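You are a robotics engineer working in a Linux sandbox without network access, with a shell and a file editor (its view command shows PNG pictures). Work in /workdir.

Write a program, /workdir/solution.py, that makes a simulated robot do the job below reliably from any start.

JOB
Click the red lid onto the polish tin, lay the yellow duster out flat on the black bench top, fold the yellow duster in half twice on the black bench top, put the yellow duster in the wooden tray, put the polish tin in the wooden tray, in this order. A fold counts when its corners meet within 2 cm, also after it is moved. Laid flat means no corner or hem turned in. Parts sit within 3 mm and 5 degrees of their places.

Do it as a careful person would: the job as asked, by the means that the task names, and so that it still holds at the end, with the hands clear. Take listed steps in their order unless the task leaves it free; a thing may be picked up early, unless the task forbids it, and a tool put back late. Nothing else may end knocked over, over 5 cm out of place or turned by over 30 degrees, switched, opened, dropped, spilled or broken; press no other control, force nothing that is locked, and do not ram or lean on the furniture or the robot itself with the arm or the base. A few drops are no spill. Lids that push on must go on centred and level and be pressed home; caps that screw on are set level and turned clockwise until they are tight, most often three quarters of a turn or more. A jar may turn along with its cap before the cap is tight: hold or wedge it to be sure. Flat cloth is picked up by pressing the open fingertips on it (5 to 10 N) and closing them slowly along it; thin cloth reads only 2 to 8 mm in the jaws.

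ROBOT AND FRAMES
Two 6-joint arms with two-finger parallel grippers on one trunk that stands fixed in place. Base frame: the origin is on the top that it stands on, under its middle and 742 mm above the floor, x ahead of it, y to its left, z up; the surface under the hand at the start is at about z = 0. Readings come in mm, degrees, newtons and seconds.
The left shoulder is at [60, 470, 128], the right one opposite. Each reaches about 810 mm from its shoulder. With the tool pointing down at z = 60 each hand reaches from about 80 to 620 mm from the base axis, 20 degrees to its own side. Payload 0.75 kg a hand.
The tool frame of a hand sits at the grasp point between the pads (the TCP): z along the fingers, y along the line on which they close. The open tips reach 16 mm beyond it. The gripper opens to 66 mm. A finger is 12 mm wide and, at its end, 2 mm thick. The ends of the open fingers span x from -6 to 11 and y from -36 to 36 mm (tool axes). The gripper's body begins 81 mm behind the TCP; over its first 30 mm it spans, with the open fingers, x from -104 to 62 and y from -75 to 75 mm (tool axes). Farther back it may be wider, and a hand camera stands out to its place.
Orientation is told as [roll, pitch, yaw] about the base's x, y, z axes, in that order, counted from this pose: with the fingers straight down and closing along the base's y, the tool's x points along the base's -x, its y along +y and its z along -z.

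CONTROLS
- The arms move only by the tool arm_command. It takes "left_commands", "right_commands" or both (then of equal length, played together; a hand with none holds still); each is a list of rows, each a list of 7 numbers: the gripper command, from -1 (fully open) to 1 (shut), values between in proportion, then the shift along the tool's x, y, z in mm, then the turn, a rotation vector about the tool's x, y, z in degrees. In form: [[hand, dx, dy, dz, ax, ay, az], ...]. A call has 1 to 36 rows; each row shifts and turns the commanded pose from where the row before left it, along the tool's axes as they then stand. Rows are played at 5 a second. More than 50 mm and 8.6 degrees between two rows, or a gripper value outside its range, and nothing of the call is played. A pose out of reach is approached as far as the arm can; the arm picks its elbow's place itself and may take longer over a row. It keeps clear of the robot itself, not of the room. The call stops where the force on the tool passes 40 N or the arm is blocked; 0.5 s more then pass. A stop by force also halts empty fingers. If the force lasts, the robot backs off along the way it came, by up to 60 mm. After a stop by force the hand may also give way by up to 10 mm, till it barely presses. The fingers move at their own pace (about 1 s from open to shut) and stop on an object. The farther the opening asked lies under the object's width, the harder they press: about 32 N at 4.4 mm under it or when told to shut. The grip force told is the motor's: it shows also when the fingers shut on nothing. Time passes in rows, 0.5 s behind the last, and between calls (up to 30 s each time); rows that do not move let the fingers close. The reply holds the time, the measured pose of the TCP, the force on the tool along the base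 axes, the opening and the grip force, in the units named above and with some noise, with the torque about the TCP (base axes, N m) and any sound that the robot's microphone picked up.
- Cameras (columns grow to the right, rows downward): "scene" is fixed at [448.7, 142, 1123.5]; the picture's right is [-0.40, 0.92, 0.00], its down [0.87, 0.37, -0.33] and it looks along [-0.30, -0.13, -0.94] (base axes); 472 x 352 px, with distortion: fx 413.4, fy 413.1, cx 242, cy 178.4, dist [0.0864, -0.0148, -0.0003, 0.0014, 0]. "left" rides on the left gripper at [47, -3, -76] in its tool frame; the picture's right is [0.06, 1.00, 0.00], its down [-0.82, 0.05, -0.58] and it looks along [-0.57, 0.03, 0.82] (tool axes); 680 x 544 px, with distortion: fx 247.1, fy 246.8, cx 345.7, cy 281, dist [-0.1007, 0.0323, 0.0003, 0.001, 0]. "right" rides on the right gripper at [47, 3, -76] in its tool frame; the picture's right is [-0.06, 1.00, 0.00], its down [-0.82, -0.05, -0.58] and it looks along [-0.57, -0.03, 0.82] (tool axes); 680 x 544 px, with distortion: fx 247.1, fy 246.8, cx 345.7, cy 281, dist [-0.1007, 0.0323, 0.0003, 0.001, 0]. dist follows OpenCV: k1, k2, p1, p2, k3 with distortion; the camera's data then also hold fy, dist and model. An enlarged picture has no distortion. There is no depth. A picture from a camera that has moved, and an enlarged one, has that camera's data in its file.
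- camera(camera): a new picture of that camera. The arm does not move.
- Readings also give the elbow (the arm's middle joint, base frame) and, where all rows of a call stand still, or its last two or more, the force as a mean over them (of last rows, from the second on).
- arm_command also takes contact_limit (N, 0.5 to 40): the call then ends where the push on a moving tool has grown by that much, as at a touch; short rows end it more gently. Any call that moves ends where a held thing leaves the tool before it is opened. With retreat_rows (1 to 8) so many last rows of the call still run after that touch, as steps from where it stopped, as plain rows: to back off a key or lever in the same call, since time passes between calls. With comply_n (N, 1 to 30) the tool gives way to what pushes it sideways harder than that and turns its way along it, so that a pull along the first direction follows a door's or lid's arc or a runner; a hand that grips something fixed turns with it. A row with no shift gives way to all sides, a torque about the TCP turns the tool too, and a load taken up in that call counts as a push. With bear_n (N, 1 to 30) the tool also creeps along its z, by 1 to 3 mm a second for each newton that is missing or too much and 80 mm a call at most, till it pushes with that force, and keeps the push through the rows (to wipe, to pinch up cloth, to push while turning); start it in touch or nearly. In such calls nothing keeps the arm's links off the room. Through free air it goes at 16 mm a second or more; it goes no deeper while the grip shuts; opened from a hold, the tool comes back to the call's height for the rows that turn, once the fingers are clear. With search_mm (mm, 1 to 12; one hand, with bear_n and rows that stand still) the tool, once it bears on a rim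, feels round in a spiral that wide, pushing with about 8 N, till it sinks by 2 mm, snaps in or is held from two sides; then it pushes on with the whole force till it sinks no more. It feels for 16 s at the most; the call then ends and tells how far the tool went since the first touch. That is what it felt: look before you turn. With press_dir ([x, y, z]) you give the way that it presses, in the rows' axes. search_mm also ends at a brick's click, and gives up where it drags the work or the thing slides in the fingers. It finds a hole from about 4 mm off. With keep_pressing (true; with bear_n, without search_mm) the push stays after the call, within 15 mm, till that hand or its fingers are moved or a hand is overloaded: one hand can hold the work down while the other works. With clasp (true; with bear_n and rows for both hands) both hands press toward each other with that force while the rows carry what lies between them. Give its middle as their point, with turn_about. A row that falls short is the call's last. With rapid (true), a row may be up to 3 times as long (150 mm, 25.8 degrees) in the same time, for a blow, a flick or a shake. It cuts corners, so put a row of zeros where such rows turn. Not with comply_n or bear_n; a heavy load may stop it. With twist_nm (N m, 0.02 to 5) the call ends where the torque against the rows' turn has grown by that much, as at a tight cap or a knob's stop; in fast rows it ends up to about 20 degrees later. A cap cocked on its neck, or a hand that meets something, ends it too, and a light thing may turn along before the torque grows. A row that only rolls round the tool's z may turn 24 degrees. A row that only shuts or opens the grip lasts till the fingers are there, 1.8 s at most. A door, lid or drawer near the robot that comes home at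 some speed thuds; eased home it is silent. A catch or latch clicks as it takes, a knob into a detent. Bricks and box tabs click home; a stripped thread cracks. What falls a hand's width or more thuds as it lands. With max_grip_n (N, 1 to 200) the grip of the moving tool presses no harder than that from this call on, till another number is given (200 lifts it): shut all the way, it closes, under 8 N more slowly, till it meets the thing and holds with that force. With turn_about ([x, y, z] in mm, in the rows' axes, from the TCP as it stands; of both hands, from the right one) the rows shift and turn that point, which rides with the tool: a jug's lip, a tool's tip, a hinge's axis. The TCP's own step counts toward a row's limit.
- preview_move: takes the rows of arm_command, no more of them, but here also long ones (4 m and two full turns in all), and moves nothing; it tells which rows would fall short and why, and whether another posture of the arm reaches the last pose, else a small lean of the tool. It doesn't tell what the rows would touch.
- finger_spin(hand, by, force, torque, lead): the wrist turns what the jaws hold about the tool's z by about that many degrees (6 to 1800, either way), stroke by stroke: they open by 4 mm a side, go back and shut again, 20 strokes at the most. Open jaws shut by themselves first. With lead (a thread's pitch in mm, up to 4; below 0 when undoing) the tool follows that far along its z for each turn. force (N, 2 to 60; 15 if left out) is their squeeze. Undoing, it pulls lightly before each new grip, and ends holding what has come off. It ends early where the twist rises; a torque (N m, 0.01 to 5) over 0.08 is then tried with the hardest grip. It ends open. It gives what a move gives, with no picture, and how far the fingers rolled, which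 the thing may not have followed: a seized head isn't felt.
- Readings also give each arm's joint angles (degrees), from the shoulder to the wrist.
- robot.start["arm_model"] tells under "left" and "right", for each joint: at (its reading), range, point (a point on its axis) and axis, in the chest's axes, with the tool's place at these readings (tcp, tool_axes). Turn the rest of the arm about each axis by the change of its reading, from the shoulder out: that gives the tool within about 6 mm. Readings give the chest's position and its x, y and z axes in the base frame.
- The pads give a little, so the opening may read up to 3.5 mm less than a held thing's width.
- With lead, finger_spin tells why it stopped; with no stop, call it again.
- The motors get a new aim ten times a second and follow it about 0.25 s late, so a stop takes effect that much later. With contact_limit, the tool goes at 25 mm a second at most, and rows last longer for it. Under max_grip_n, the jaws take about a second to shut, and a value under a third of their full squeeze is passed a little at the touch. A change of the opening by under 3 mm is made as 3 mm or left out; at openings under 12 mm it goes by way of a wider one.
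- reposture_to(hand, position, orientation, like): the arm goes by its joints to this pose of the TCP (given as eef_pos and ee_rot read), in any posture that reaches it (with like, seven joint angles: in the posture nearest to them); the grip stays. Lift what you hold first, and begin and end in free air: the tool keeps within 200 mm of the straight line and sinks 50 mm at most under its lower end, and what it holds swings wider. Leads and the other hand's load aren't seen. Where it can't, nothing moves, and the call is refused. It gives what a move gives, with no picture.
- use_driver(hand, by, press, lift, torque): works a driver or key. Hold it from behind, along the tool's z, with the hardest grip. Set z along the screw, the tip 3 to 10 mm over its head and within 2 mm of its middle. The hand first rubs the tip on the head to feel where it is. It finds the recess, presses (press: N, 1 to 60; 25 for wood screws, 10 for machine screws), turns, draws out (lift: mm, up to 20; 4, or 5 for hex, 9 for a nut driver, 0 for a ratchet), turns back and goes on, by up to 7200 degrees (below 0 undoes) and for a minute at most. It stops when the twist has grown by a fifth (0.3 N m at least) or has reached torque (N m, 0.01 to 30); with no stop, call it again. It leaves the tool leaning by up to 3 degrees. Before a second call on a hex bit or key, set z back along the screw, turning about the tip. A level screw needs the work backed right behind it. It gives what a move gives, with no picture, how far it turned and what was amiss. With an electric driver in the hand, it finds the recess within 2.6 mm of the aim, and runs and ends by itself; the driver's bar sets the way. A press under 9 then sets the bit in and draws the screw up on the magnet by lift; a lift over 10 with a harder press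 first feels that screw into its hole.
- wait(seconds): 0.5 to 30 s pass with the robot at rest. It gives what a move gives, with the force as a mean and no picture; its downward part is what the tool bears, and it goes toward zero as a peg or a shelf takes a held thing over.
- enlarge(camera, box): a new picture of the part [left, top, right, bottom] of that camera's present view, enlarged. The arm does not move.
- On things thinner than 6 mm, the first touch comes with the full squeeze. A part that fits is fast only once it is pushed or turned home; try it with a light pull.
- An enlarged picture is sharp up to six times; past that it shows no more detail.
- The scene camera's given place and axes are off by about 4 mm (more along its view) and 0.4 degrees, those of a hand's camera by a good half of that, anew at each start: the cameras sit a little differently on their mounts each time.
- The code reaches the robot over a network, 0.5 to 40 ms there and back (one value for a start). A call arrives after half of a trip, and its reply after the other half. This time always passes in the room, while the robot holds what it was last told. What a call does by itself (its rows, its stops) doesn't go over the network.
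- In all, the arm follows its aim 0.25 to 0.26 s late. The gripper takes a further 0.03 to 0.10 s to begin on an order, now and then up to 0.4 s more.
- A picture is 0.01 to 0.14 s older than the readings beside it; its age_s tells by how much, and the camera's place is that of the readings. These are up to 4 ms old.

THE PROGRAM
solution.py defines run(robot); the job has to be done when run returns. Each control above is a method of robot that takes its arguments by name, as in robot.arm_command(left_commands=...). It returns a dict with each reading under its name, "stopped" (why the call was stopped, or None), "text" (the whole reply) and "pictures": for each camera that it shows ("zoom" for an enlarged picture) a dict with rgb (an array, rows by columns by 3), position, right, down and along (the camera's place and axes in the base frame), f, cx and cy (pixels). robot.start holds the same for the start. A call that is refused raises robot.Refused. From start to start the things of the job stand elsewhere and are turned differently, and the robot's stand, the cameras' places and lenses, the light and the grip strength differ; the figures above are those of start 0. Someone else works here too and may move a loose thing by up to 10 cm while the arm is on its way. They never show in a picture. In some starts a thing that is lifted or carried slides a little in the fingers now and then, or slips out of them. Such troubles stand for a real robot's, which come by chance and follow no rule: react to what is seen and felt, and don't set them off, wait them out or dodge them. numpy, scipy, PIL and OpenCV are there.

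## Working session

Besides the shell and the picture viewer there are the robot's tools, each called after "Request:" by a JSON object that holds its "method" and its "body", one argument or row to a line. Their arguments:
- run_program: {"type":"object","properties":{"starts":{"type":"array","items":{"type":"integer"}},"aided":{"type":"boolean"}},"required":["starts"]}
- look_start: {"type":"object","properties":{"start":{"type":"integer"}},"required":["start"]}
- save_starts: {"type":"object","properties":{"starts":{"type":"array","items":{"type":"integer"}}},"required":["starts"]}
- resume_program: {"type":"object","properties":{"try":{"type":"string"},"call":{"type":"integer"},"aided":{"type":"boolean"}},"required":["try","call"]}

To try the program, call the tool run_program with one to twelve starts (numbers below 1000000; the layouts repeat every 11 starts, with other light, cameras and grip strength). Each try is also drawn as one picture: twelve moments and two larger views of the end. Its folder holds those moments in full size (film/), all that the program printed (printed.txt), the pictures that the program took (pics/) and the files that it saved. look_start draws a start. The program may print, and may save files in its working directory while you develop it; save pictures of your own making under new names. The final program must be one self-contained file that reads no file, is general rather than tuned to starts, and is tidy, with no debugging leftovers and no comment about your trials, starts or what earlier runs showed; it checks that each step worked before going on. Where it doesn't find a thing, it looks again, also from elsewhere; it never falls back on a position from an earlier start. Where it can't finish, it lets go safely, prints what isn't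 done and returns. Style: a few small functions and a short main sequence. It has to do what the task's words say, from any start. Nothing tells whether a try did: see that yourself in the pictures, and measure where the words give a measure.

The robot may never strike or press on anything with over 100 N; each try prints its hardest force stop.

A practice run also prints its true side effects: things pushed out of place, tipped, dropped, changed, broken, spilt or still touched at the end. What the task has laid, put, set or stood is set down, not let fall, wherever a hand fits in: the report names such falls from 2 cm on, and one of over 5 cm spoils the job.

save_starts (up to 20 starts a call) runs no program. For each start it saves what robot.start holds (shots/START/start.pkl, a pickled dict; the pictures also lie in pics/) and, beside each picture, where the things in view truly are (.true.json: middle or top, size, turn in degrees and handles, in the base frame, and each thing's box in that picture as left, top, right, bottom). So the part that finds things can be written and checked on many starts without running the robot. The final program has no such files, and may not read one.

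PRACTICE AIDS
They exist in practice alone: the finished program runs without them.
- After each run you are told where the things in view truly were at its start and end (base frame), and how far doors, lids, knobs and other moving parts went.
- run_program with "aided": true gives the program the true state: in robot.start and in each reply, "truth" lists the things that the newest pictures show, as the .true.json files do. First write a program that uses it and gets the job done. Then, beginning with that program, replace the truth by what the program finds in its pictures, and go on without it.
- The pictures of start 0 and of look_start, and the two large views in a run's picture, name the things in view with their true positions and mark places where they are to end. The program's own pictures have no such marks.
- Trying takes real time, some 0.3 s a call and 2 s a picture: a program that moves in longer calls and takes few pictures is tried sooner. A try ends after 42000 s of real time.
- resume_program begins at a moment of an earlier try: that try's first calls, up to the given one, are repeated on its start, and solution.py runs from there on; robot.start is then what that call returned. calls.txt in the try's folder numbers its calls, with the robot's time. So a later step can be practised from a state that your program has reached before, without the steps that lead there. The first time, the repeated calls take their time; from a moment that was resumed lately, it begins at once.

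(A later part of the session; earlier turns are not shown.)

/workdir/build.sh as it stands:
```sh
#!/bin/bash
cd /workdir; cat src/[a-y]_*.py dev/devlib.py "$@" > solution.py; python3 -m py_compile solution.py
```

```bash
cd /workdir; cat src/j_edge.py src/k_fold.py
```

```text
# ---------------------------------------------------------------- taking the duster by its faces, at the bench's front

LIP = 24.0  # how far the duster is slid over the front, so that a finger gets under it
# The way of that finger's tip: how far beyond the front, how high, and the opening.
SHOVEL = (36, 60, 66), (36, -25, 66), (9, -25, 66), (12, -10, 66), (11, 2, 66), (5, 11, 66), (4, 10, 44), (3, 9, 22), (3, 8, 0)
# Its way when a hem is let go: how far ahead, how high, the share of the hand's tilt, and the opening.
RELEASE = (-1, 16, 0.9, 22), (-6, 34, 0.6, 28), (-8, 90, 0, 28)
Station = namedtuple("Station", "tip way tilt opening", defaults=[0.0])  # of a hand's front fingertip, tilted outward along a way


def find_front(rig):
    """The x at which the dark bench ends ahead of the robot; None if it does not end within easy reach."""
    picture, grid = rig.look_at(vec(400, 0, 0), 110), Map((400, 0), 60, 0.5)
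    shade, bare = grid.draw(picture, np.float32(picture["rgb"].min(2)), np.float32(~coloured(picture, *YELLOW)))
    rise = np.diff(gaussian_filter1d(np.median(shade * bare + 50 * (1 - bare), axis=0), 3))
    edge = grid.place((rise.argmax() + 0.5, grid.size / 2))
    return min(edge[0], on_level(picture, project(picture, edge), -28)[0, 0]) if rise.max() > 3 else None


def crossings(points, spot, line):
    """Where a line through a spot inside the outline enters and leaves it."""
    ahead, close = (points - spot) @ line, np.abs((points - spot) @ np.cross(line, Z)) < 12
    return [spot + np.median(np.append(ahead[close & (ahead * sign > 0)], 0)) * line for sign in (-1, 1)]


def side_toward(points, way):
    """The way in which that side of a rectangular outline faces which is turned most nearly to a given way."""
    box = frame(points)
    return max(unit(box - np.roll(box, 1, 0)), key=lambda normal: normal @ way)


def slide(rig, hand, start, goal, twist=0.0):
    """Press the open fingers on the folded duster and slide it to a goal, turning it by an angle. True if that could be done."""
    yaw, steps = outward(hand, goal) - twist / 2, int(max(norm(goal - start) / 12, abs(twist) / 7)) + 2
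    paths = ([touching(start + share * (goal - start) + 4 * Z, aim(yaw + share * twist, lean)) for share in np.r_[0, 0, 0, 0, np.linspace(0, 1, steps), 1]]
             for lean in (0, 8, 16, 24, 32))
    path = first(path for path in paths if reachable(hand, *path[0]) and reachable(hand, *path[-1]))
    if path is None:
        return False
    hover(rig, {hand: raised(path[0], 8)}, WIDEST, 6)
    there = undisturbed(rig)
    if there:
        rig.move({hand: [path[0]]}, pace=8)
        landed, press = at(rig.pose(hand)[0] - path[0][0], 0), pressing(rig, [hand], 5)
        rig.nudge({hand: path}, keep_pressing=True, **press)
        point, rot = rig.pose(hand)
        rig.nudge({hand: [(point, rot)] + [(at(path[-1][0] + landed, point[2]), rot)] * 2}, **press)
    rig.lift([hand], 60)
    return there


def swivel(rig, spots, middle, goal, twist):
    """Press the shut fingers of both hands on their spots, and turn the duster by an angle while its middle goes to a goal. True if that could be done."""
    shares, paths = np.r_[0, 0, 0, np.linspace(0, 1, 5 + int(abs(twist) * norm(spots[rig.near] - middle) / 700)), 1], {}
    for hand, spot in spots.items():
        fences = [(middle + share * (goal - middle), (1 + 0.015 * share) * turn(share * twist * Z) @ (spot - middle)) for share in shares]
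        options = ([touching(sum(fence), aim(yaw + (share - 0.5) * twist, lean, outward(hand, sum(fence)))) for share, fence in zip(shares, fences)]
                   for lean in LEANS for yaw in outward(hand, spot) + vec(0, 45, -45))
        paths[hand] = first(path for path in options if all(has_room(*pose, fence) and reachable(hand, *pose) for pose, fence in zip(path, fences)))
    done = all(paths.values()) and press_on(rig, {hand: Pull(path[0], None) for hand, path in paths.items()})
    if done:
        rig.nudge(paths, bear_n=4)
        rig.lift(paths, 60)
    return done


def bring_to_front(rig, points, way, length, lane=None):
    """Slide the folded duster till the side that faces along a way juts out over the front, at y = lane if given. Its outline, or None.

    What juts out sags, so it is reckoned from the opposite side and the duster's length.
    """
    for leeway in (1, 1, 1, 1.3, 1.6, 2):
        way, middle = side_toward(points, way), frame(points).mean(0)
        edge, twist = crossings(points, middle, way)[0] + length * way, -bearing(way)
        goal = vec(rig.front + LIP, middle[1] if lane is None else lane, 0)
        if max(abs(edge[0] - goal[0]) / 4.5, abs(edge[1] - goal[1]) / 12, abs(twist) / 3.5) < leeway:
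            return points
        behind = max(78, edge[0] - rig.front + 50)
        if slide(rig, rig.near, edge - behind * way, goal - behind * X, twist):
            way = X
        points = survey(rig, 6)
    return None


def holds_at_front(rig, points, deeper=0):
    """For each hand, the place on the bench's front where it takes the duster."""
    way, holds = side_toward(points, X), {}
    inner = crossings(points, frame(points).mean(0), way)[1] - 32 * way
    for hand, inset in ((rig.far, 18), (rig.near, 23 + deeper)):
        out = np.cross(Z, way) * side(hand)
        spot = crossings(points, inner, out)[1] - inset * out
        holds[hand] = spot + (rig.front - spot[0]) / way[0] * way
    return holds


def shovelling(hold, tilt):
    return [Station(hold + vec(beyond, 0, z), X, tilt, opening) for beyond, z, opening in SHOVEL]


def letting_go(last):
    return [Station(last.tip + ahead * last.way + (z - 13) * Z, last.way, share * last.tilt, opening) for ahead, z, share, opening in RELEASE]


def posed(hand, station, lean):
    """The pose and opening of a hand at a station, where it leans away from the other hand."""
    rot = turn(station.tilt * np.cross(Z, station.way)) @ aim(bearing(station.way) - 90 * side(hand) * np.sign(station.way[0]), lean)
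    return *tipped(station.tip - station.opening / 2 * rot[:, 1] * np.sign(rot[:, 1] @ station.way), rot), station.opening


def within_reach(hand, point, rot):
    """Whether a pose is reached with the wrist bent, and neither close to the shoulder nor at full stretch."""
    wrist = point - TOOL * rot[:, 2] - SHOULDER[hand]
    return norm(wrist[:2]) > 105 and norm(wrist) < 598 and has_room(point, rot) and reachable(hand, point, rot) and inverse(hand, point, rot)[4] > 14


def lean_pairs(courses):
    """The pairs of leans with which the hands can pass their stations side by side."""
    leans = [[lean for lean in range(11, 49, 2) if all(within_reach(hand, *posed(hand, station, lean)[:2]) for station in courses[hand])] for hand in HANDS]
    apart = norm(courses["left"][0].tip - courses["right"][0].tip)
    return [vec(*pair) for pair in product(*leans) if apart + sum(97 * np.sin(a) - 104 * np.cos(a) for a in np.radians(pair)) > 19]


def part(plans, start, stop=None):
    return {hand: poses[start:stop] for hand, poses in plans.items()}


def plan_courses(courses, middle):
    """The poses in which both hands pass their stations; None if they cannot. Their leans may change a little at the middle station."""
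    options = [(a, b) for a, b in product(lean_pairs(part(courses, 0, middle)), lean_pairs(part(courses, middle))) if np.abs(a - b).max() < 15]
    if not options:
        return None
    before, after = min(options, key=lambda option: np.abs(option[0] - option[1]).sum() + np.max(option) + 0.1 * np.sum(option))
    return {hand: [posed(hand, station, (before if k < middle else after)[i]) for k, station in enumerate(courses[hand])] for i, hand in enumerate(HANDS)}


def take_by_faces(rig, plans, thickest=np.inf):
    """Bring a finger of each hand up under the jutting duster, and shut the hands. True if both hold it; else they let go again.

    Jaws that read more than `thickest` are propped open by a stiff crease, and would lose the inner layers.
    A finger that is stopped on its way has met the bench, whose front is then taken to be farther out.
    """
    rig.swing({hand: poses[0] for hand, poses in plans.items()})
    rig.move(part(plans, 1, 2), pace=20, ease=True)
    rig.settle({hand: poses[1] for hand, poses in plans.items()})
    if undisturbed(rig):
        if rig.move(part(plans, 2, 3), pace=10) and rig.move(part(plans, 3, 6), pace=6, contact_limit=24):
            rig.move(part(plans, 6, len(SHOVEL)), pace=6, rest=2)
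            if all(EMPTY < rig.width(hand) < thickest for hand in HANDS):
                return True
        else:
            rig.front += 3
    rig.move({hand: [(rig.pose(hand)[0] + vec(4, 0, 0), rig.pose(hand)[1], 30)] * 2 + [poses[1], poses[0]] for hand, poses in plans.items()}, pace=14)
    return False


# ---------------------------------------------------------------- folding the duster

# The way of the fingertips that lay one end of the strip on the other: the share of the way, how high, and the hands' tilt.
ARC = (0.12, 46, 30), (0.32, 104, 16), (0.52, 140, 4), (0.68, 126, -8), (0.84, 88, -18), (0.96, 34, -18), (1, 13, -18)


def fold(rig, ends, insets, way, crease, drag, pinch, lean=0, stretch=0, tilt=0, dip=0):
    """Pinch the cloth's middle line near both ends (far hand first), lift it so that the halves hang together, and lay them along a way.

    The crease comes to lie at the given place, once the loose ends have been drawn straight over a length `drag`.
    """
    line = unit(ends[1] - ends[0])
    ahead = np.cross(line, Z) * np.sign(np.cross(line, Z) @ (way + 0.5 * X))
    drape = Drape(sum(ends) / 2, ahead, wrap(bearing(way) - bearing(ahead)), crease - (SIDE / 2 + drag) * way, SIDE / 2, drag, dip=dip)
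    spots = {rig.far: ends[0] + insets[0] * line, rig.near: ends[1] - insets[1] * line}
    plans = {hand: first(plan_hand(hand, drape._replace(tilt=share * tilt), spot, bearing(ahead), yaw, pinch.opening, stretch, lean=lean)
                         for share in (1, 0.5, 0) for yaw in yaws_for(hand, spot, bearing(ahead))) for hand, spot in spots.items()}
    return all(plans.values()) and lift_and_lay(rig, plans, pinch)


def fold_once(rig, points, wider):
    """Fold the flat duster into a strip. Where the bench's front is in reach, its hems are drawn up over that."""
    s, pairs = side(rig.near), by_hand(rig, squared(points))
    middle, line = sum(pairs.values()).mean(0) / 2, unit(pairs[rig.near].mean(0) - pairs[rig.far].mean(0))
    way, crease, drag, dip = (-X, vec(rig.front - 240, 175 * s, 0), 100, 30) if rig.front else (-s * Y, vec(BACK + SIDE / 2, 13 * s, 0), 50, 0)
    return fold(rig, crossings(points, middle, line), (9, 9), way, crease, drag, Pinch(47 + wider, 10), tilt=28, dip=dip)


def fold_again(rig, points, wider):
    """Fold the strip into a square whose new crease faces the robot. The middle line stands square on the strip's open edge."""
    s, (a, b) = side(rig.near), by_hand(rig, corners(points))[rig.near]
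    line = unit(np.cross(a - b, Z)) * np.sign(np.cross(a - b, Z)[1] * s)
    ends = crossings(points, (a + b) / 2 - SIDE / 4 * line, line)
    return fold(rig, ends, (10, 14), -X, vec(170, 68 * s, 0), 165, Pinch(46 + wider, 21, 28, layers=(FOUR_LAYERS[0], np.inf)), lean=30, stretch=-4, tilt=12)


def turn_over(rig, points, wider):
    """Take the strip's front end by its faces and lay it on the rear end. True if both hands held it."""
    points = bring_to_front(rig, points, X, SIDE - wider / 2)
    if points is None:
        return False
    way, holds = side_toward(points, X), holds_at_front(rig, points)

    def course(hold, tilt, steepest):
        start, rear = hold + 7 * X, crossings(points, hold - 100 * way, way)[0]
        end = rear + (SIDE + 7 - (start - rear) @ way) * way + 4 * side(rig.near) * Y
        arc = [Station(start + share * (end - start) + z * Z, way, max(angle, steepest)) for share, z, angle in ARC]
        return shovelling(hold, tilt) + arc + letting_go(arc[-1])

    plans = first(plan_courses({hand: course(hold, tilt, steepest) for hand, hold in holds.items()}, len(SHOVEL) + 2)
                  for tilt in (45, 40, 35) for steepest in (-18, -12, -6))
    if not (plans and take_by_faces(rig, plans)):
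        return False
    follow(rig, part(plans, len(SHOVEL), -len(RELEASE)), 16)
    rig.settle({hand: poses[-len(RELEASE) - 1] for hand, poses in plans.items()}, 2.5, 1)
    rig.move(part(plans, -len(RELEASE)), pace=12)
    return True


def is_strip(points, slack=0):
    return is_folded(points, SIDE, SIDE / 2, slack)


def is_packet(points, slack=0):
    return is_folded(points, SIDE / 2, SIDE / 2, slack)


def fold_twice(rig, points):
    """Make both folds, trying again where the hands have left the duster as it was. Its outline, or None if a fold went wrong."""
    for step, before, after in ((fold_once, is_flat, is_strip), (turn_over if rig.front else fold_again, is_strip, is_packet)):
        for wider in (0, 4, 8, 2):
            step(rig, points, wider)
            points = survey(rig, 6)
            if not before(points, 12):
                break
        if not after(points):
            return None
    return points


def unfold(rig):
    """Undo the folds, the last one first, by lifting the top layer by its hem. How often the duster was lifted."""
    lifts = 0
    for wider in (0, 3, 6):
        points = survey(rig, 6)
        points += FLOOR * Z * (points[:, 1].mean() * side(rig.far) > 60)
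        hem, pinch = X if cover(points) < 0.31 else side(rig.near) * Y, Pinch(48 + wider, 10)
        found = cover(points) < 0.8 and first(plan_sheet(rig, points, edge, drape, pinch.opening, 12)
                                              for _, edge, drape in choices(rig, points, np.zeros(3), 0)[:12] if drape.facing @ hem > 0.8)
        if not found:
            break
        lifts += lift_and_lay(rig, found[0], pinch)
    return lifts
```

```bash
cd /workdir; cat src/l_tray.py src/m_main.py; cat dev/e37.py dev/full.py dev/cached.py dev/e34.py
```

```text
# ---------------------------------------------------------------- the tray

FLOOR, INNER = 6.0, vec(153, 113)  # the height of the tray's floor, and half its inner length and width
Tray = namedtuple("Tray", "middle length across")  # `length` points ahead, `across` away from where the duster is folded
Berth = namedtuple("Berth", "middle way run_up")  # where the duster is laid, along which way, and how much earlier it touches down
SCOOP, BITE = Pinch(52, 9, 14, layers=FOUR_LAYERS, gap=20), 36.0  # the folded duster is held so far from its last crease
# The way of the fingertips that hold it, on the bench and then in the tray: how far ahead, how high, the hands' tilt, the share of the run-up.
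ASCENT = (SCOOP.opening / 2, 7, 6, 0), (0, 45, 6, 0), (-14, 110, 6, 0), (-20, 170, 10, 0)
DESCENT = (-169, 166, 20, 1), (-169, 142, 20, 1), (-139, 118, 20, 1), (-109, 103, 20, 1), (-73, 76, 16, 0.5), (-36, 41, 10, 0), (-12, 18, 6, 0), (0, 12, 3, 0)
LEAVING = (12, 12, 0, 0), (25, 12, 0, 0), (28, 30, 0, 0), (28, 90, 0, 0)


def locate_tray(rig):
    park(rig)
    middle, angle = search(rig, find_tray, "tray")
    length = heading(angle) * np.sign(heading(angle)[0])
    return Tray(middle, length, np.cross(length, Z) * side(rig.near))


def room_in(tray, points):
    """How far the outermost of the points lies inside the tray's walls."""
    return (INNER - np.abs((points - tray.middle) @ np.column_stack([tray.length, tray.across]))).min()


def plan_carrier(hand, hold, middle, crease, berth, lean):
    """The poses in which a hand gathers up its end of the crease, rises, lays the duster in a berth and leaves; None if it cannot."""
    end = berth.middle + turn(wrap(bearing(berth.way) - bearing(crease)) * Z) @ (hold - middle)
    poses = [reaching(hand, place + (ahead - share * berth.run_up) * way + z * Z, yaw, (yaw,), (lean,), None, tilt * np.cross(Z, way))
             for place, way, course in ((hold, crease, ASCENT), (end, berth.way, DESCENT + LEAVING))
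             for yaw in [bearing(way) + 90 * side(hand)] for ahead, z, tilt, share in course]
    if not all(poses) or min(norm((backed(pose, TOOL)[0] - SHOULDER[hand])[:2]) for pose in poses) < 105:
        return None
    return Plan(poses[0], poses[1:len(ASCENT) + 1], poses[len(ASCENT) + 1:-4], [(*pose, width) for pose, width in zip(poses[-4:], (30, 56, 56, 56))])


def plan_carry(rig, points, crease, berths, deeper):
    """The poses in which both hands take the folded duster by its last crease to one of the berths, leaning as evenly as they can."""
    holds, middle = {}, frame(points).mean(0)
    for hand, inset in ((rig.far, 16 + deeper / 4), (rig.near, 23 + deeper / 2)):
        out = np.cross(crease, Z) * side(hand)
        edge = crossings(points, crossings(points, middle, crease)[1] - 32 * crease, out)[1]
        holds[hand] = crossings(points, edge - 35 * out, crease)[1] + (35 - inset) * out - (BITE + deeper) * crease
    plans = ({hand: plan_carrier(hand, holds[hand], middle, crease, berth, lean if hand == rig.near else 62 + deeper / 2 - lean) for hand in HANDS}
             for lean in range(32, 52, 3) for berth in berths)
    return first(plan for plan in plans if all(plan.values()))


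def berths_in(rig, tray):
    """Berths that leave one end of the tray free. Where the tray stands far back, the loose ends are drawn in over its front rim."""
    places = ((50, 36), (60, 30)) if tray.middle[0] < 110 else ((20, 0), (-20, 0))
    return [Berth(at(tray.middle + along * tray.length - aside * tray.across, FLOOR), turn(angle * side(rig.near) * Z) @ -tray.length, run_up)
            for along, run_up in places for aside, angle in ((0, 0), (10, 0), (5, 6), (20, 0), (13, 6), (0, -6), (6, 12))]


def lane_beside(rig, tray):
    """The y at which the folded duster lies at the bench's front: as far toward the tray as leaves room between them."""
    square = [vec(rig.front + LIP - behind, aside, 0) for behind in range(0, 157, 26) for aside in (-78, 78)]
    return next(y for y in np.arange(30, -400, -5) * side(rig.far) if max(room_in(tray, point + y * Y) for point in square) < -22)


# The way of the fingertips that hold the crease: how far ahead of where they take it, or short of where they leave it, how high, and their tilt.
HOIST = (-5, 50, 32), (-40, 120, 14), (-70, 176, 0)
LOWER = (160, 172, -10), (160, 148, -10), (135, 124, -13), (105, 103, -16), (70, 76, -18), (34, 41, -20), (12, 20, -20), (0, 13, -20)


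def places_in(rig, tray):
    """Places for the folded duster that leave one end of the tray free and the hands clear of the other, each with the way it is laid."""
    ways = sorted(product((-38, -22, 22, 34), (1, -1)), key=lambda way: abs(tray.middle[0] + way[0] - 180) + 50 * (way[0] * way[1] > 30) - 8 * way[1])
    return [(at(tray.middle + along * tray.length - aside * tray.across, FLOOR), sign * turn(angle * side(rig.near) * Z) @ tray.length)
            for aside, angle in ((0, 0), (12, 0), (5, 7), (5, -7), (20, 0), (5, 13), (5, -13)) for along, sign in ways]


def carry_by_faces(rig, points, tray, attempt):
    """Take the folded duster by the crease that juts out over the front, and lay it in the tray. True if both hands held it."""
    facing, middle, holds = side_toward(points, X), frame(points).mean(0), holds_at_front(rig, points, (0, 14, -6)[attempt % 3])

    def course(hold, place, way, tilt, share):
        ahead, aside = np.array([facing, np.cross(Z, facing)]) @ (hold + 7 * X - middle)
        end = place + ahead * way + aside * np.cross(Z, way) * np.sign(way[0])
        up = [Station(hold + vec(beyond, 0, z), X, angle) for beyond, z, angle in HOIST]
        down = [Station(end - short * way + z * Z, -way, share * angle) for short, z, angle in LOWER]
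        return shovelling(hold, tilt) + up + down + letting_go(down[-1])

    hung = len(SHOVEL) + len(HOIST)
    plans = first(plan_courses({hand: course(hold, *place, tilt, share) for hand, hold in holds.items()}, hung)
                  for tilt, share in ((45, 1), (45, 0.5), (38, 0.7), (35, 0.2)) for place in places_in(rig, tray))
    if not (plans and take_by_faces(rig, plans, 7.5 + attempt ** 2 / 2)):
        return False
    follow(rig, part(plans, len(SHOVEL), hung + 1), 28, rest=3)
    follow(rig, part(plans, hung + 1, -len(RELEASE)), 24)
    rig.move(part(plans, -len(RELEASE)), pace=12)
    return True


def put_in_tray(rig, points):
    """Lay the folded duster into the tray with both hands. True if it lies there, still folded."""
    crease = side_toward(points, X if rig.front else -X)
    length = norm(np.subtract(*crossings(points, frame(points).mean(0), crease)))
    for attempt in range(7):
        tray, middle, crease = locate_tray(rig), frame(points).mean(0), side_toward(points, crease)
        if room_in(tray, points) > -3:
            return True
        if room_in(tray, middle) > 30:
            slide(rig, rig.far, at(middle, FLOOR), at(tray.middle + 22 * tray.length, FLOOR))
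        elif rig.front:
            if (jutting := bring_to_front(rig, points, crease, length, lane_beside(rig, tray))) is not None:
                carry_by_faces(rig, jutting, locate_tray(rig), attempt)
        elif plans := plan_carry(rig, points, crease, berths_in(rig, tray), 4 * (attempt % 3)):
            lift_and_lay(rig, plans, SCOOP, middle)
        else:
            slide(rig, rig.near, middle, vec(250, 70 * side(rig.near), 0))
        points = survey(rig, 10)
        if not is_packet(points, 6):
            break
    return False


def pack_tin(rig):
    """Stand the tin in the free end of the tray; the near hand first passes it to where the far one can reach it."""
    for _ in range(8):
        tray, tin, points = locate_tray(rig), find_tin(rig), survey(rig, 10)
        if room_in(tray, tin) > 22:
            return
        if norm((tin - SHOULDER[rig.far])[:2]) < 565:
            places = [tray.middle + along * tray.length + across * tray.across for along in (-108, 108) for across in (-45, 0, 45)]
            move_tin(rig, rig.far, tin, at(min(places, key=lambda place: depth(points, place)), FLOOR), 44)
        else:
            move_tin(rig, rig.near, tin, vec(260, 25 * side(rig.near), 0), 12)
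    raise Trouble("the tin is not in the tray")


# ---------------------------------------------------------------- the job

def pack_duster(rig):
    """Lay the duster out, fold it twice and put it in the tray, beginning anew wherever the folds are spoilt."""
    clear_bench(rig)
    lifts = 0
    while True:
        packet = fold_twice(rig, lay_out(rig, lifts))
        if packet is not None and put_in_tray(rig, packet):
            return
        lifts = unfold(rig)


def give_up(rig):
    """Bring whatever is held down to the bench, and let go of it."""
    for hand in HANDS:
        point, rot = rig.pose(hand)
        if rig.opening[hand] == 0 and holds_cloth(rig, hand):
            rig.move({hand: [(at(point, TIP + 3), rot)]}, pace=8, contact_limit=8)
            rig.grip([hand], WIDEST)


STEPS = (("the lid is not on the tin", close_tin),
         ("the duster is not folded and in the tray", pack_duster),
         ("the tin is not in the tray", pack_tin))


def run(robot):
    rig, left = Rig(robot), list(STEPS)
    try:
        get_ready(rig)
        while left:
            left[0][1](rig)
            left.pop(0)
    except (Trouble, robot.Refused) as trouble:
        print(f"Stopped, as {trouble}:", "; ".join(name for name, _ in left))
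        give_up(rig)
    park(rig)
@hooked('nudge', Rig)
def _(old, rig, paths, **k):
    old(rig, paths, **k)
    if k == {'bear_n': 4}: log('   swivelled', *[(h, 'lean', round(np.degrees(np.arccos(-p[-1][1][2, 2]))), fingertips(p[0]), fingertips(p[-1]), 'off', rig.pose(h)[0] - p[-1][0]) for h, p in paths.items()])
def turn_strip(rig, points):
    s, middle, along = side(rig.near), frame(points).mean(0), side_toward(points, side(rig.near) * Y)
    ahead = side_toward(points, X); arm = 100 * along + 25 * ahead
    return swivel(rig, {rig.near: middle + arm, rig.far: middle - arm}, middle, vec(rig.front + LIP - SIDE / 2 - 25, 100 * s, 0), -bearing(along))
def turn_sheet(rig, points, twist, r=175):
    sq = whole_square(points); middle = np.mean([c.place for c in sq], 0); s = side(rig.near)
    out = max((c.out for c in sq), key=lambda o: o @ (turn(-twist / 2 * Z) @ (s * Y)))
    return swivel(rig, {rig.near: middle + r * out, rig.far: middle - r * out}, middle, vec(BACK + SIDE / 2, (LANE + SIDE / 2) * s, 0), twist - wrap(4 * (bearing(out) - 45)) / 4)
def run(robot):
    rig = begin(robot); log('T', time.time()); rig.front = find_front(rig)
    points = survey(rig)
    if start_no() in (256, 3):
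        log('sheet', turn_sheet(rig, points, -90)); points = survey(rig)
        return
    fold_once(rig, points, 0); points = survey(rig, 6)
    log('swivel', turn_strip(rig, points)); points = survey(rig, 6)
    log('T', time.time())
CAP = 1e9
for name in 'put_lid_on press_lid move_tin fetch draw_out fold_once fold_again turn_over carry_by_faces take_by_faces slide put_in_tray bring_over unfold lay_out'.split(): told(name)
@hooked('survey')
def _(old, rig, *a):
    if not a and rig.reading['time_s'] > CAP: raise Trouble('time is up')
    return old(rig, *a)
@hooked('plan_sheet')
def _(old, rig, points, edge, drape, *a):
    out = old(rig, points, edge, drape, *a)
    if out: log(f"> sheet {'-x' if drape.drag == 70 else '+x' if drape.drag < 50 else '*x'} twist {drape.twist:.0f} length {edge.length:.0f} worth {edge.worth:.2f}")
    return out
@hooked('undisturbed')
def _(old, rig):
    out = old(rig)
    if not out: log('   DISTURBED', now(rig))
    return out
@hooked('locate_tray')
def _(old, rig):
    t = old(rig); log('   tray', t.middle, round(bearing(t.length)), (truth(rig, 'wooden tray') or {}).get('centre')); return t
@hooked('find_tin')
def _(old, rig):
    t = old(rig); log('   tin', now(rig), t, (truth(rig, 'polish tin lid') or {}).get('centre')); return t
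@hooked('follow')
def _(old, rig, paths, pace, rest=0):
    old(rig, paths, pace, rest)
    if rest and norm(np.subtract(*[p[-1][0] for p in paths.values()])) < 400: keep(f'{N[0]:02d}hang', rig.look(rig.near)); dust(rig, f'hang w={[rig.width(h) for h in HANDS]}')
@hooked('press_and_shut')
def _(old, rig, draws, pinch):
    old(rig, draws, pinch)
    if pinch.layers[0]: log('   shut', now(rig), pinch.opening, {h: rig.width(h) for h in draws})
@hooked('nudge', Rig)
def _(old, rig, paths, **k):
    old(rig, paths, **k)
    if k.get('bear_n') == 5 and 'keep_pressing' not in k: log('   slid, off by', *[rig.pose(h)[0] - p[-1][0] for h, p in paths.items()])
@hooked('tug')
def _(old, rig, pulls):
    log(f'> tug {now(rig)}', *[f"{h} pull at {fingertips(p)[:2]} way {w[:2]} lean {np.degrees(np.arccos(-p[1][2, 2])):.0f};" for h, (p, w) in pulls.items()]); old(rig, pulls)
@hooked('survey')
def _(old, rig, *a):
    points = old(rig, *a)
    if cover(points) > 0.88: log('   flaws', [(int(c.place[0]), int(c.place[1]), round(c.short), bool(c.sharp)) for c in whole_square(points)])
    return points
@hooked('find_front')
def _(old, rig):
    out = old(rig); log('   front', out); return out
@hooked('plan_courses')
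def _(old, courses, k):
    out = old(courses, k)
    if out: log('   plan', {h: (c[0].tilt, c[-5].tilt, [round(np.degrees(np.arcsin(abs(out[h][i][1][:, 2] @ np.cross(c[i].way, Z))))) for i in (0, -1)], c[4].tip, c[-5].tip, round(bearing(c[-1].way))) for h, c in courses.items()})
    return out
S = dict(k=0)
@hooked('part')
def _(old, plans, start, stop=None):
    S['k'] = (start, stop) if not isinstance(plans['left'][0], Station) else 0; return old(plans, start, stop)
@hooked('move', Rig)
def _(old, rig, paths, *a, **k):
    tag, S['k'] = S['k'], 0; out = old(rig, paths, *a, **k)
    names = {(6, 9): 'shut', (9, -3): 'down', (13, -3): 'down'}
    if tag in names:
        goal = [np.round(fingertips(p[-1][:2]), 1).tolist() for p in (paths[h] for h in HANDS)]
        if 'truth' in rig.reading: keep(f'{N[0]:02d}{names[tag]}', rig.look_at(at(rig.pose('left')[0] + rig.pose('right')[0], 0) / 2, 170)); rig.look('scene')
        dust(rig, f"{names[tag]} {now(rig)} goal {goal} tips {[np.round(fingertips(rig.pose(h)), 1).tolist() for h in HANDS]} w={[rig.width(h) for h in HANDS]}")
    return out
@hooked('iron')
def _(old, rig, pulls):
    log(f'> iron {now(rig)}', *[f"{h} pull at {fingertips(p)[:2]} way {w[:2]} lean {np.degrees(np.arccos(-p[1][2, 2])):.0f};" for h, (p, w) in pulls.items()]); old(rig, pulls)
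@hooked('calibrate')
def _(old, rig):
    f = [x for x in sorted(glob.glob(f'/workdir/runs/*_start{start_no()}/cal.pkl')) if int(x.split('/')[3][:3]) >= 7]
    if f: rig.calibration = Calibration(pickle.load(open(f[-1], 'rb'))[1])
    else: old(rig); pickle.dump((None, rig.calibration.values), open('cal.pkl', 'wb'))
CAP = 1100
```

```bash
cd /workdir; cat dev/devlib.py; cat src/d_setup.py; cat dev/fake.py
```

```text
import pickle, time, os, json, glob
np.set_printoptions(precision=1, suppress=True, linewidth=200)
T0 = time.time(); N = [0]
def log(*a):
    with open('log.txt', 'a') as f: print(*a, file=f)
def start_no(): return int(os.getcwd().split('start')[-1].split('_')[0])
def run_no(): return int(os.getcwd().split('/')[-1][:3]) if 'runs' in os.getcwd() else 0
def now(rig): return f"t={rig.reading['time_s']:.0f}"
def truth(rig, name):
    return ([x for x in rig.reading.get('truth', []) if x['name'] == name and ('centre' in x or 'bench' in name)] + [None])[0]
def true_corners(rig):
    d = truth(rig, 'yellow duster'); return None if d is None else np.array(d['own_corners'])
def dust(rig, tag=''):
    d = truth(rig, 'yellow duster')
    if d is None: return log('   duster', tag)
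    C = np.array(d['own_corners']); D = norm(C[:, None] - C); pairs = min(max(D[0, 1], D[2, 3]), max(D[0, 3], D[1, 2]))
    log('   duster', tag, np.int32(C).tolist(), 'open', d['lies_open'], 'top', d['top_z'], f'pairs {pairs:.0f} all {D.max():.0f} xy {norm(C[:, None, :2] - C[:, :2]).max():.0f}')
def show(rig, tag, hands=HANDS):
    for h in hands:
        p, R = rig.pose(h)
        log(f"   {tag} {now(rig)} {h} tip={fingertips((p, R))} z={np.round(R[:,2],2).tolist()} F={rig.reading[h+'_ft_force']} w={rig.width(h)} q={rig.joints(h)} {rig.reading['stopped'] or ''}")
def keep(name, pic):
    pickle.dump(pic, open(f'k_{name}.pkl', 'wb')); cv2.imwrite(f'k_{name}.png', pic['rgb'][..., ::-1]); return pic
def hooked(name, owner=None):
    def wrapper(f):
        if owner: old = getattr(owner, name); setattr(owner, name, lambda *a, **k: f(old, *a, **k))
        else: old = globals()[name]; globals()[name] = lambda *a, **k: f(old, *a, **k)
    return wrapper
def told(name):
    @hooked(name)
    def _(old, rig, *a, **k):
        log(f'> {name} {now(rig)}', *[x if not isinstance(x, np.ndarray) or x.size < 4 else '.' for x in a if not isinstance(x, (dict, list, Tray))]); out = old(rig, *a, **k)
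        if isinstance(out, (bool, np.bool_)): log(f'< {name} {out}')
        return out
@hooked('look_at', Rig)
def _(old, rig, *a): rig.last = old(rig, *a); return rig.last
@hooked('send', Rig)
def _(old, rig, rows, **k):
    ok = old(rig, rows, **k)
    if not ok: log('   STOP', now(rig), rig.reading['stopped'], {h: (fingertips(rig.pose(h)), rig.reading[h + '_ft_force']) for h in rows})
    return ok
@hooked('survey')
def _(old, rig, *a):
    points = old(rig, *a); N[0] += 1; keep(f'{N[0]:02d}lie', rig.last); q = corners(points)
    if 'truth' in rig.reading: rig.look('scene')
    dust(rig, f"LIE {N[0]} {now(rig)} cover={cover(points):.3f} sides={sides(q)} frame={sides(frame(points))[:2]}")
    pickle.dump((points, truth(rig, 'yellow duster'), rig.calibration.values), open(f't_{N[0]:02d}lie.pkl', 'wb')); return points
@hooked('pinch_up')
def _(old, rig, poses, pinch, *a):
    out = old(rig, poses, pinch, *a)
    log(f'   pinch {now(rig)} {tuple(pinch)} {out}', *[f"{h} at {fingertips(p)[:2]} closing {bearing(p[1][:, 1]):.0f} lean {np.degrees(np.arccos(-p[1][2, 2])):.0f} w={rig.width(h)}" for h, p in poses.items()]); return out
@hooked('calibrate')
def _(old, rig):
    old(rig); pickle.dump((None, rig.calibration.values), open('cal.pkl', 'wb'))
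def begin(robot):
    rig = Rig(robot); rig.near, rig.far = HANDS if start_no() % 11 == 7 else HANDS[::-1]; calibrate(rig); return rig


# ---------------------------------------------------------------- getting ready

def side(hand):
    return 1 if hand == "left" else -1


def parked(hand):
    return vec(280, 490 * side(hand), 220), aim(0), WIDEST


def rise(rig, height=130.0):
    """Bring hands that are low straight up."""
    low = {hand: [(at(point, height), rot)] for hand in HANDS for point, rot in [rig.pose(hand)] if point[2] < height - 30}
    for hand, [(point, rot)] in low.items():
        if not reachable(hand, point, rot):
            low[hand] = [(point - 50 * heading(outward(hand, point)), rot)]
    if low:
        rig.move(low)


def park(rig, rest=0):
    rise(rig)
    away = {hand: parked(hand) for hand in HANDS if norm(rig.pose(hand)[0] - parked(hand)[0]) > 20 or rig.opening[hand] < WIDEST}
    if away:
        rig.swing(away, rest=rest)


def tour(rig):
    """Pictures of the free part of the bench, from many postures and with all cameras."""
    s = side(rig.near)
    stops = {rig.near: [(300, 320, 230, 0, 0, 0), (260, 220, 150, -70, 0, 0), (290, 80, 150, -60, 0, 0), (260, 60, 280, 0, 25, 0),
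                        (210, 130, 160, 0, 45, 0), (230, 170, 170, 30, 35, 70), (240, 200, 150, 70, 0, 0), (280, 260, 200, 20, -20, 20)],
             rig.far: [(270, -60, 250, 0, 10, 0), (260, 0, 150, -60, 0, 0), (250, 20, 170, -20, 35, -50), (250, 130, 150, 0, 40, 0),
                       (250, 60, 280, 20, 35, 0), (250, 20, 150, 60, 10, 0), (290, -20, 190, 30, 30, 50)]}
    pictures = [rig.look_at(vec(x, y * s, 0), 130) for x, y in ((250, 30), (250, 250), (120, 150))]
    for hand in stops:
        for x, y, z, yaw, tilt, toward in stops[hand]:
            point = vec(x, y * s, z)
            rig.swing({hand: (point, aim(outward(hand, point) - s * yaw, tilt, outward(hand, point) - s * toward))}, rest=2)
            pictures.append(rig.look(hand))
        rig.swing({hand: parked(hand)})
    return pictures


def calibrate(rig):
    pictures = []
    for _ in range(2):
        pictures += tour(rig)
        rig.calibration, shared = fit_calibration(pictures, vec(220, 130 * side(rig.near)))
        if min(shared.values()) > 100:
            return
    raise Trouble("the cameras do not agree on where the bench is")


def get_ready(rig):
    """The duster is worked on beside the tray: the hand on that side is the near one, the hand on the tray's side the far one."""
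    park(rig, rest=2)
    tray, _ = search(rig, find_tray, "tray")
    rig.near, rig.far = HANDS if tray[1] < 0 else HANDS[::-1]
    park(rig)
    calibrate(rig)
    rig.front = find_front(rig)
"""dry run: an ideal arm without physics, to catch coding errors and poses out of reach"""
import pickle, sys, os, runpy, numpy as np, json, glob
os.makedirs('/tmp/dry_start%s'%sys.argv[1],exist_ok=True); os.chdir('/tmp/dry_start%s'%sys.argv[1]); open('log.txt','w')
S=runpy.run_path('/workdir/solution.py'); G=S['run'].__globals__; globals().update({k:v for k,v in G.items() if not k.startswith('__')})
class Fake:
    class Refused(Exception): pass
    def __init__(s,n):
        s.start=pickle.load(open(f'/workdir/shots/{n}/start.pkl','rb')); s.T=json.load(open(f'/workdir/shots/{n}/pics/000_scene.true.json'))['things']
        s.r=dict(s.start); s.r.update(text='heard: snap',stopped=None); s.P={h:(vec(*s.r[h+'_eef_pos']),Rotation.from_euler('xyz',s.r[h+'_ee_rot'],degrees=True).as_matrix()@FINGERS_DOWN) for h in HANDS}; s.q={h:inverse(h,*s.P[h]) for h in HANDS}; s.n=0; s.thick=55
    def arm_command(s,rapid=False,**k):
        s.n+=1; json.dumps(k)
        for h in HANDS:
            rows=k.get(h+'_commands')
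            if not rows: continue
            assert len(rows)<=36; p,R=s.P[h]; assert not (rapid and 'bear_n' in k)
            for r in rows:
                assert norm(vec(*r[1:4]))<=(150 if rapid else 50) and norm(vec(*r[4:]))<=(25.8 if rapid else 8.6),r
                p=p+R@r[1:4]; R=R@turn(r[4:]); q=inverse(h,p,R,s.q[h][3])
                if np.any(q<vec(-174,-104,16,-174,-104,-174)) or np.any(q>vec(172,70,170,172,125,172)) or np.abs(q-s.q[h]).max()>35: print('call',s.n,'t',round(s.r['time_s'],1),h,'LIMIT',p,q,s.q[h])
                if not has_room(p,R): print('t',round(s.r['time_s'],1),h,'TRUNK',p,round(min(norm(b[:2]+0.24*(b[2]-50)*X[:2]) for b in p+BODY@R.T)))
                s.q[h]=q
            s.P[h]=p,R; n=len(rows); m=-1 if h=='left' else 1
            s.r.update({h+'_eef_pos':p.tolist(),h+'_ee_rot':Rotation.from_matrix(R@FINGERS_DOWN).as_euler('xyz',degrees=True).tolist(),h+'_joint angles':[m*q[0],q[1],0,q[2],m*q[3],q[4],m*q[5]],h+'_gripper_width':max(s.thick,33*(1-rows[-1][0]))})
        s.r['time_s']+=n*0.2+0.5; return dict(s.r)
    def camera(s,camera): return dict(s.r)
    def wait(s,seconds): s.r['time_s']+=seconds; return dict(s.r)
    def enlarge(s,camera,box): return {'pictures':{'zoom':s.start['pictures'][camera]}}
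f=Fake(int(sys.argv[1])); where={t['name']:vec(*t.get('centre',t.get('top',[0,0,0]))) for t in f.T}; s=1 if int(sys.argv[1])%11==7 else -1
G['calibrate']=lambda rig:None; Rig.PLAY=np.zeros(6)
G['undisturbed']=lambda *a:True
G['find_front']=lambda rig:None if s>0 else 407.
G['find_round']=lambda pic,thing,*a,**k:(at(where.get('polish tin lid' if thing.name=='red lid' else 'polish tin',vec(300,300*s,0)),thing.top),thing.radius)
G['lid_in_hand']=lambda rig,hand,pic,held:held
old_down=G['set_down']
def set_down(rig,hand,spot,h): old_down(rig,hand,spot,h); where['polish tin']=spot
G['set_down']=set_down
old_pack=G['pack_tin']
def rect(c,w,h,a=0):
    Q=[c+turn(a*Z)@vec(i*w/2,j*h/2,0) for i,j in((1,1),(-1,1),(-1,-1),(1,-1))]
    return evened(np.concatenate([np.linspace(Q[k-1],Q[k],120,endpoint=False) for k in range(4)]))
heap=rect(at(where['yellow duster'],0),110,200); tray=G['locate_tray'](type('R',(Rig,),{'near':'left' if s>0 else 'right'})(Fake(int(sys.argv[1]))))
seq=[heap,heap,rect(vec(240,170*s,0),90,280,10),rect(vec(240,170*s,0),230,290,20),rect(vec(235,170*s,0),310,310,3),rect(vec(233,92*s,0),312,155,2),rect(vec(252,70*s,0),157,157,-2)]
if s<0: seq=seq[:-1]+[rect(vec(274,92*s,0),312,155,0),rect(vec(196,92*s,0),157,157,-2),rect(vec(352,G['lane_beside'](type('R',(),{'front':407.,'far':'left'}),tray),0),157,157,0)]
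seq+=[rect(tray.middle+35*tray.length,157,157,bearing(tray.length))]+[rect(tray.middle+78*tray.length-37*tray.across,150,150,bearing(tray.length))]*7
if os.environ.get('SEQ'): seq=eval(os.environ['SEQ'])+[seq[-1]]*9; f.thick=3
def survey(rig,z=3):
    park(rig,rest=2); f.thick=3 if len(seq)>7 else 55; log('survey',now(rig),len(seq)); return seq.pop(0)
G['survey']=survey
if len(sys.argv)>2:
    rng=np.random.default_rng(1)
    seq=[pickle.load(open(x,'rb'))[0] for d in sys.argv[2:] for x in sorted(glob.glob('/workdir/runs/'+d+'/t_*lie.pkl'))]
    def survey(rig,z=3):
        park(rig,rest=2); f.thick=rng.choice([3,3,3,3,3,1.2,6.5]); log('survey',now(rig),len(seq)); G['PATIENCE']=G['CAP']=1e9
        if not seq: raise Trouble('end of replay')
        return seq.pop(0).copy()
    G['survey']=survey
G['run'](f); print('time',round(f.r['time_s']),'calls',f.n,'left',len(seq))
```

```bash
cd /workdir; cat src/e_find.py; cat dev/brief.sh; cat dev/sheet.py; ls runs | tail -20; ls runs/065* 
```

```text
# ---------------------------------------------------------------- finding things

def coloured(picture, hues, saturations, darkest):
    """Mask of a colour, ending where the colour has faded by half."""
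    hue, saturation, value = cv2.split(cv2.cvtColor(blur(picture["rgb"], 0.8) / 255, cv2.COLOR_RGB2HSV))
    mask = (hues[0] < wrap(hue)) & (wrap(hue) < hues[1]) & (saturations[0] < saturation) & (saturation <= saturations[1]) & (value > darkest)
    strength = saturation * value * mask
    inner = cv2.erode(np.uint8(mask), disc(2)) > 0
    return inner | (strength > 0.5 * cv2.dilate(strength, disc(2)))


RED, WAX, YELLOW, WOOD = ((-18, 10), (0.3, 1), 0.1), ((20, 56), (0.33, 1), 0.16), ((26, 60), (0.56, 1), 0.16), ((22, 52), (0.2, 0.62), 0.42)
Round = namedtuple("Round", "name colour radius low top")  # the coloured part, a disc from height `low` to `top`
LID, TIN = Round("red lid", RED, 28.3, 1, 12.5), Round("polish tin", WAX, 23.3, 34, 35)
CLOSED_TIN = Round("closed tin", RED, 28.3, 27, 38.5)
LOOSE_LID = Round("lid on the tin", RED, 28.3, 33, 44)
HELD_LID_RADIUS = 27.9
TRAY = vec(320, 240)


def fit_round(picture, pixels, thing):
    """Middle and radius of the upright disc with this outline, and the share of the outline that fits it."""
    upper, lower = (on_level(picture, pixels, z)[:, :2] for z in (thing.top, thing.low))
    grain = norm(at(upper.mean(0), thing.top) - picture["position"]) / picture["f"]

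    def misfit(circle):
        share = np.clip(((circle[:2] - upper) * (lower - upper)).sum(1) / (norm(lower - upper) ** 2 + 1e-9), 0, 1)
        return norm(upper + share[:, None] * (lower - upper) - circle[:2]) - circle[2] + grain / 2

    fit = least_squares(misfit, [*upper.mean(0), thing.radius], loss="cauchy", f_scale=grain)
    return at(fit.x, thing.top), fit.x[2], np.mean(np.abs(fit.fun) < 0.5 + grain)


def find_round(picture, thing, slack=0.18, least=0.7):
    """The middle of the thing's top and its radius, if the picture shows it whole."""
    found = []
    for patch in patches(cv2.morphologyEx(np.uint8(coloured(picture, *thing.colour)), cv2.MORPH_OPEN, disc(1)), 50):
        pixels = outline(patch)
        spread = np.ptp(on_level(picture, pixels, thing.top), axis=0)[:2] / (2 * thing.radius)
        if 0.6 < spread.min() and spread.max() < 1.6:
            middle, radius, share = fit_round(picture, pixels, thing)
            around = project(picture, [middle + 2 * thing.radius * heading(angle) for angle in range(0, 360, 15)])
            bright = cv2.remap(picture["rgb"].max(2), np.float32(around)[None], None, cv2.INTER_NEAREST)
            distinct = thing.colour is RED or np.median(bright) < 140
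            if abs(radius / thing.radius - 1) < slack and share > least and distinct and -230 < middle[0] < 560:
                found.append((share, middle, radius))
    return max(found, key=lambda entry: entry[0])[1:] if found else None


def find_tray(picture):
    """The middle of the tray and the bearing of its length."""
    grid = Map((200, 0), 600, 4)
    light = coloured(picture, *WOOD) + 0.7 * coloured(picture, *YELLOW)
    wood, dark = grid.draw(picture, np.float32(light.clip(0, 1)), np.float32(picture["rgb"].max(2) < 110), z=20)
    offsets = np.abs(np.stack([Map((0, 0), 242, 4).places @ turn(angle * Z) for angle in range(0, 180, 2)])[..., :2]) - TRAY / 2
    best = 0.55, None
    for angle, beyond in zip(range(0, 180, 2), offsets.max(-1)):
        inside, around = np.float32(beyond < 0), np.float32((beyond > 6) & (beyond < 30))
        score = cv2.filter2D(wood, -1, inside / inside.sum()) * np.sqrt(np.abs(cv2.filter2D(dark, -1, around / around.sum())))
        if score.max() > best[0]:
            best = score.max(), (grid.place(np.unravel_index(score.argmax(), score.shape)[::-1]) + vec(2, 2, 0), angle)
    return best[1]


def yellow(picture):
    """Mask of the duster's colour, without the duller and redder shade of wood."""
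    mask = coloured(picture, *YELLOW)
    hue, saturation, _ = cv2.split(cv2.cvtColor(blur(picture["rgb"], 0.8) / 255, cv2.COLOR_RGB2HSV))
    return mask & (hue * saturation > 0.67 * np.percentile(np.append((hue * saturation)[mask], 0), 70))


def find_duster(picture, z=3.0):
    """The outline of the duster, as points on the level z."""
    for patch in patches(cv2.morphologyEx(np.uint8(yellow(picture)), cv2.MORPH_OPEN, disc(1)), 100)[:3]:
        points = on_level(picture, outline(patch), z)
        if 3500 < area(points) < 130000 and -260 < points[:, 0].mean() < 580:
            return points
    return None


def area(points):
    return cv2.contourArea(np.float32(points[:, :2]))


def depth(points, spot):
    """How far a spot lies inside an outline."""
    return cv2.pointPolygonTest(np.float32(points[:, :2]), (float(spot[0]), float(spot[1])), True)


def search(rig, finder, what):
    """What the finder makes of the first picture that shows it: from the scene camera, then from the hands, moved about."""
    for x, y, yaw in ((None,) * 3, (250, 170, 0), (130, 560, 0), (330, 330, 90), (120, 200, -90)):
        if x is not None:
            rise(rig)
            points = {hand: vec(x, y * side(hand), 260) for hand in HANDS}
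            rig.swing({hand: (point, aim(outward(hand, point) + yaw * side(hand))) for hand, point in points.items()}, rest=3)
        for camera in ("scene", *HANDS):
            found = finder(rig.look(camera))
            if found is not None:
                return found
    raise Trouble(f"the {what} is nowhere to be seen")
#!/bin/bash
for d in "$@"; do echo "== $d"; grep -h "LIE\|flaws\|> sheet\|> tug\|> iron\|> draw\|> fetch\|> fold\|> unfold\|> turn\|> carry\|^< take\|> slide\|STOP\|DISTURB\|> rub\|> bring" runs/$d/log.txt | sed -e 's/   duster LIE/L/' -e 's/sides=.*frame/frame/' -e 's/\[\[.*\]\] //' -e 's/ worth.*//' -e 's/ Pinch.*//' -e 's/ pull at.*//' -e 's/cover=//' -e 's/   flaws //' -e 's/True/T/g' -e 's/False/F/g' -e 's/, /,/g' -e 's/\(> [a-z_]*\) t=[0-9]*/\1/' | cut -c1-120 | awk '{printf "%s%s", ($1=="L"?"\n":" | "), $0}' | cut -c1-250; echo; done
import cv2, numpy as np, sys, glob
def sheet(files,out,cols,w=500):
    ims=[]
    for f in files:
        im=cv2.imread(f); h=int(w*0.8); s=min(w/im.shape[1],h/im.shape[0]); im=cv2.resize(im,None,fx=s,fy=s,interpolation=cv2.INTER_AREA)[:h,:w]; im=cv2.copyMakeBorder(im,0,h-im.shape[0],0,w-im.shape[1],0)
        cv2.putText(im,f.split('/')[-2][:3]+'_'+f.split('/')[-2].split('start')[-1]+' '+f.split('/')[-1][2:-4],(5,18),0,0.55,(255,255,255),1); ims.append(im)
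    while len(ims)%cols: ims.append(ims[0]*0)
    cv2.imwrite(out,np.vstack([np.hstack(ims[i:i+cols]) for i in range(0,len(ims),cols)]))
if __name__=='__main__':
    sheet([f for p in sys.argv[4:] for f in sorted(glob.glob(p))],sys.argv[1],int(sys.argv[2]),int(sys.argv[3]))
060_start228
060_start229
060_start230
060_start240
061_start223
062_start223
063_start250
063_start251
063_start252
063_start253
063_start254
063_start255
063_start256
063_start257
063_start258
063_start259
063_start260
063_start261
064_start261
065_start256
calls.txt
film
film.png
k_01hang.pkl
k_01hang.png
k_01lie.pkl
k_01lie.png
k_02lie.pkl
k_02lie.png
k_03lie.pkl
k_03lie.png
log.txt
pics
printed.txt
solution.py
t_01lie.pkl
t_02lie.pkl
t_03lie.pkl
```

```bash
cd /workdir; ./build.sh dev/full.py dev/cached.py dev/e37.py
```

```text
(no output)
```

Request:
{"method": "resume_program", "body": {
  "try": "063_start261",
  "call": 301,
  "aided": true
}}

```text
start 261: the program ran to its end; ended at 461 s after 41 calls; force stops 0; side effects: none; picture: runs/066_start261/film.png
truly, at the start (base frame, mm): polish tin middle [337.0, -382.0, 18.0], turned -163.0 degrees; polish tin lid middle [313.0, -189.0, 7.0], turned -130.0 degrees; yellow duster middle [-141.0, -80.0, 25.0], its own corners [[-93.0, -109.0, 1.0], [-103.0, 23.0, 2.0], [-108.0, -115.0, 35.0], [-178.0, -186.0, 1.0]], 20% lying open; black bench top top [90.0, 0.0, 0.0], turned 90.0 degrees; wooden tray top [132.0, 213.0, 6.0], turned 95.0 degrees; wooden tray middle [132.0, 213.0, 14.0], turned 95.0 degrees
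truly, at the end (base frame, mm): polish tin middle [281.0, -540.0, 18.0], turned 180.0 degrees; polish tin lid middle [281.0, -540.0, 33.0], turned -170.0 degrees; yellow duster middle [261.0, -103.0, 2.0], its own corners [[419.0, -36.0, 0.0], [420.0, -36.0, -2.0], [106.0, -23.0, 1.0], [111.0, -26.0, 4.0]], 50% lying open; black bench top top [90.0, 0.0, 0.0], turned 90.0 degrees; wooden tray top [132.0, 213.0, 6.0], turned 95.0 degrees; wooden tray middle [132.0, 213.0, 14.0], turned 95.0 degrees
```

```bash
cd /workdir; cat runs/066_start261/log.txt | cut -c1-330; python3 dev/sheet.py v/a.png 3 520 'runs/066_start261/k_0[123]lie.png'
```

```text
T 1798846045.203669
   front 409.75
   duster LIE 1 t=406 cover=1.006 sides=[312.  305.7 304.5 310.3] frame=[317.7 317.9] [[378, -310, 1], [70, -304, 2], [75, 10, 10], [388, -2, 1]] open 1.0 top 10.0 pairs 313 all 441 xy 441
   flaws [(384, 1, 6, True), (70, 8, 0, True), (63, -305, 4, True), (377, -312, 7, True)]
> fold_once t=406 . 0
   pinch t=427 (47, 10, 0, 0.7, (0, inf), 0) True left at [226.4  -2.6] closing -1 lean 0 w=2.5 right at [ 221.1 -300.9] closing 179 lean 0 w=1.8
   duster hang w=[2.5, 1.8] [[442, -328, 25], [440, -328, 23], [444, -19, 24], [456, -25, 35]] open 0.1 top 179.0 pairs 17 all 309 xy 309
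< fold_once True
   duster LIE 2 t=442 cover=0.504 sides=[152.3 315.4 151.2 313.6] frame=[159.2 318.5] [[338, -327, 3], [338, -329, 1], [339, -11, 1], [336, -17, 3]] open 0.51 top 9.0 pairs 7 all 318 xy 318
   swivelled ('right', 'lean', 0, array([ 283.6, -270.6,    0. ]), array([353.3, -74.6,   0. ]), 'off', array([ 4.8, -6.2,  2.5])) ('left', 'lean', 6, array([231.9, -73. ,   1.3]), array([ 150.5, -127.2,    1.3]), 'off', array([ 7.1, -2.4,  2.3]))
swivel True
   duster LIE 3 t=461 cover=0.492 sides=[154.5 311.6 152.3 309.4] frame=[158.5 316.8] [[419, -36, 0], [420, -36, -2], [106, -23, 1], [111, -26, 4]] open 0.5 top 9.0 pairs 7 all 314 xy 314
T 1798846156.975289
```

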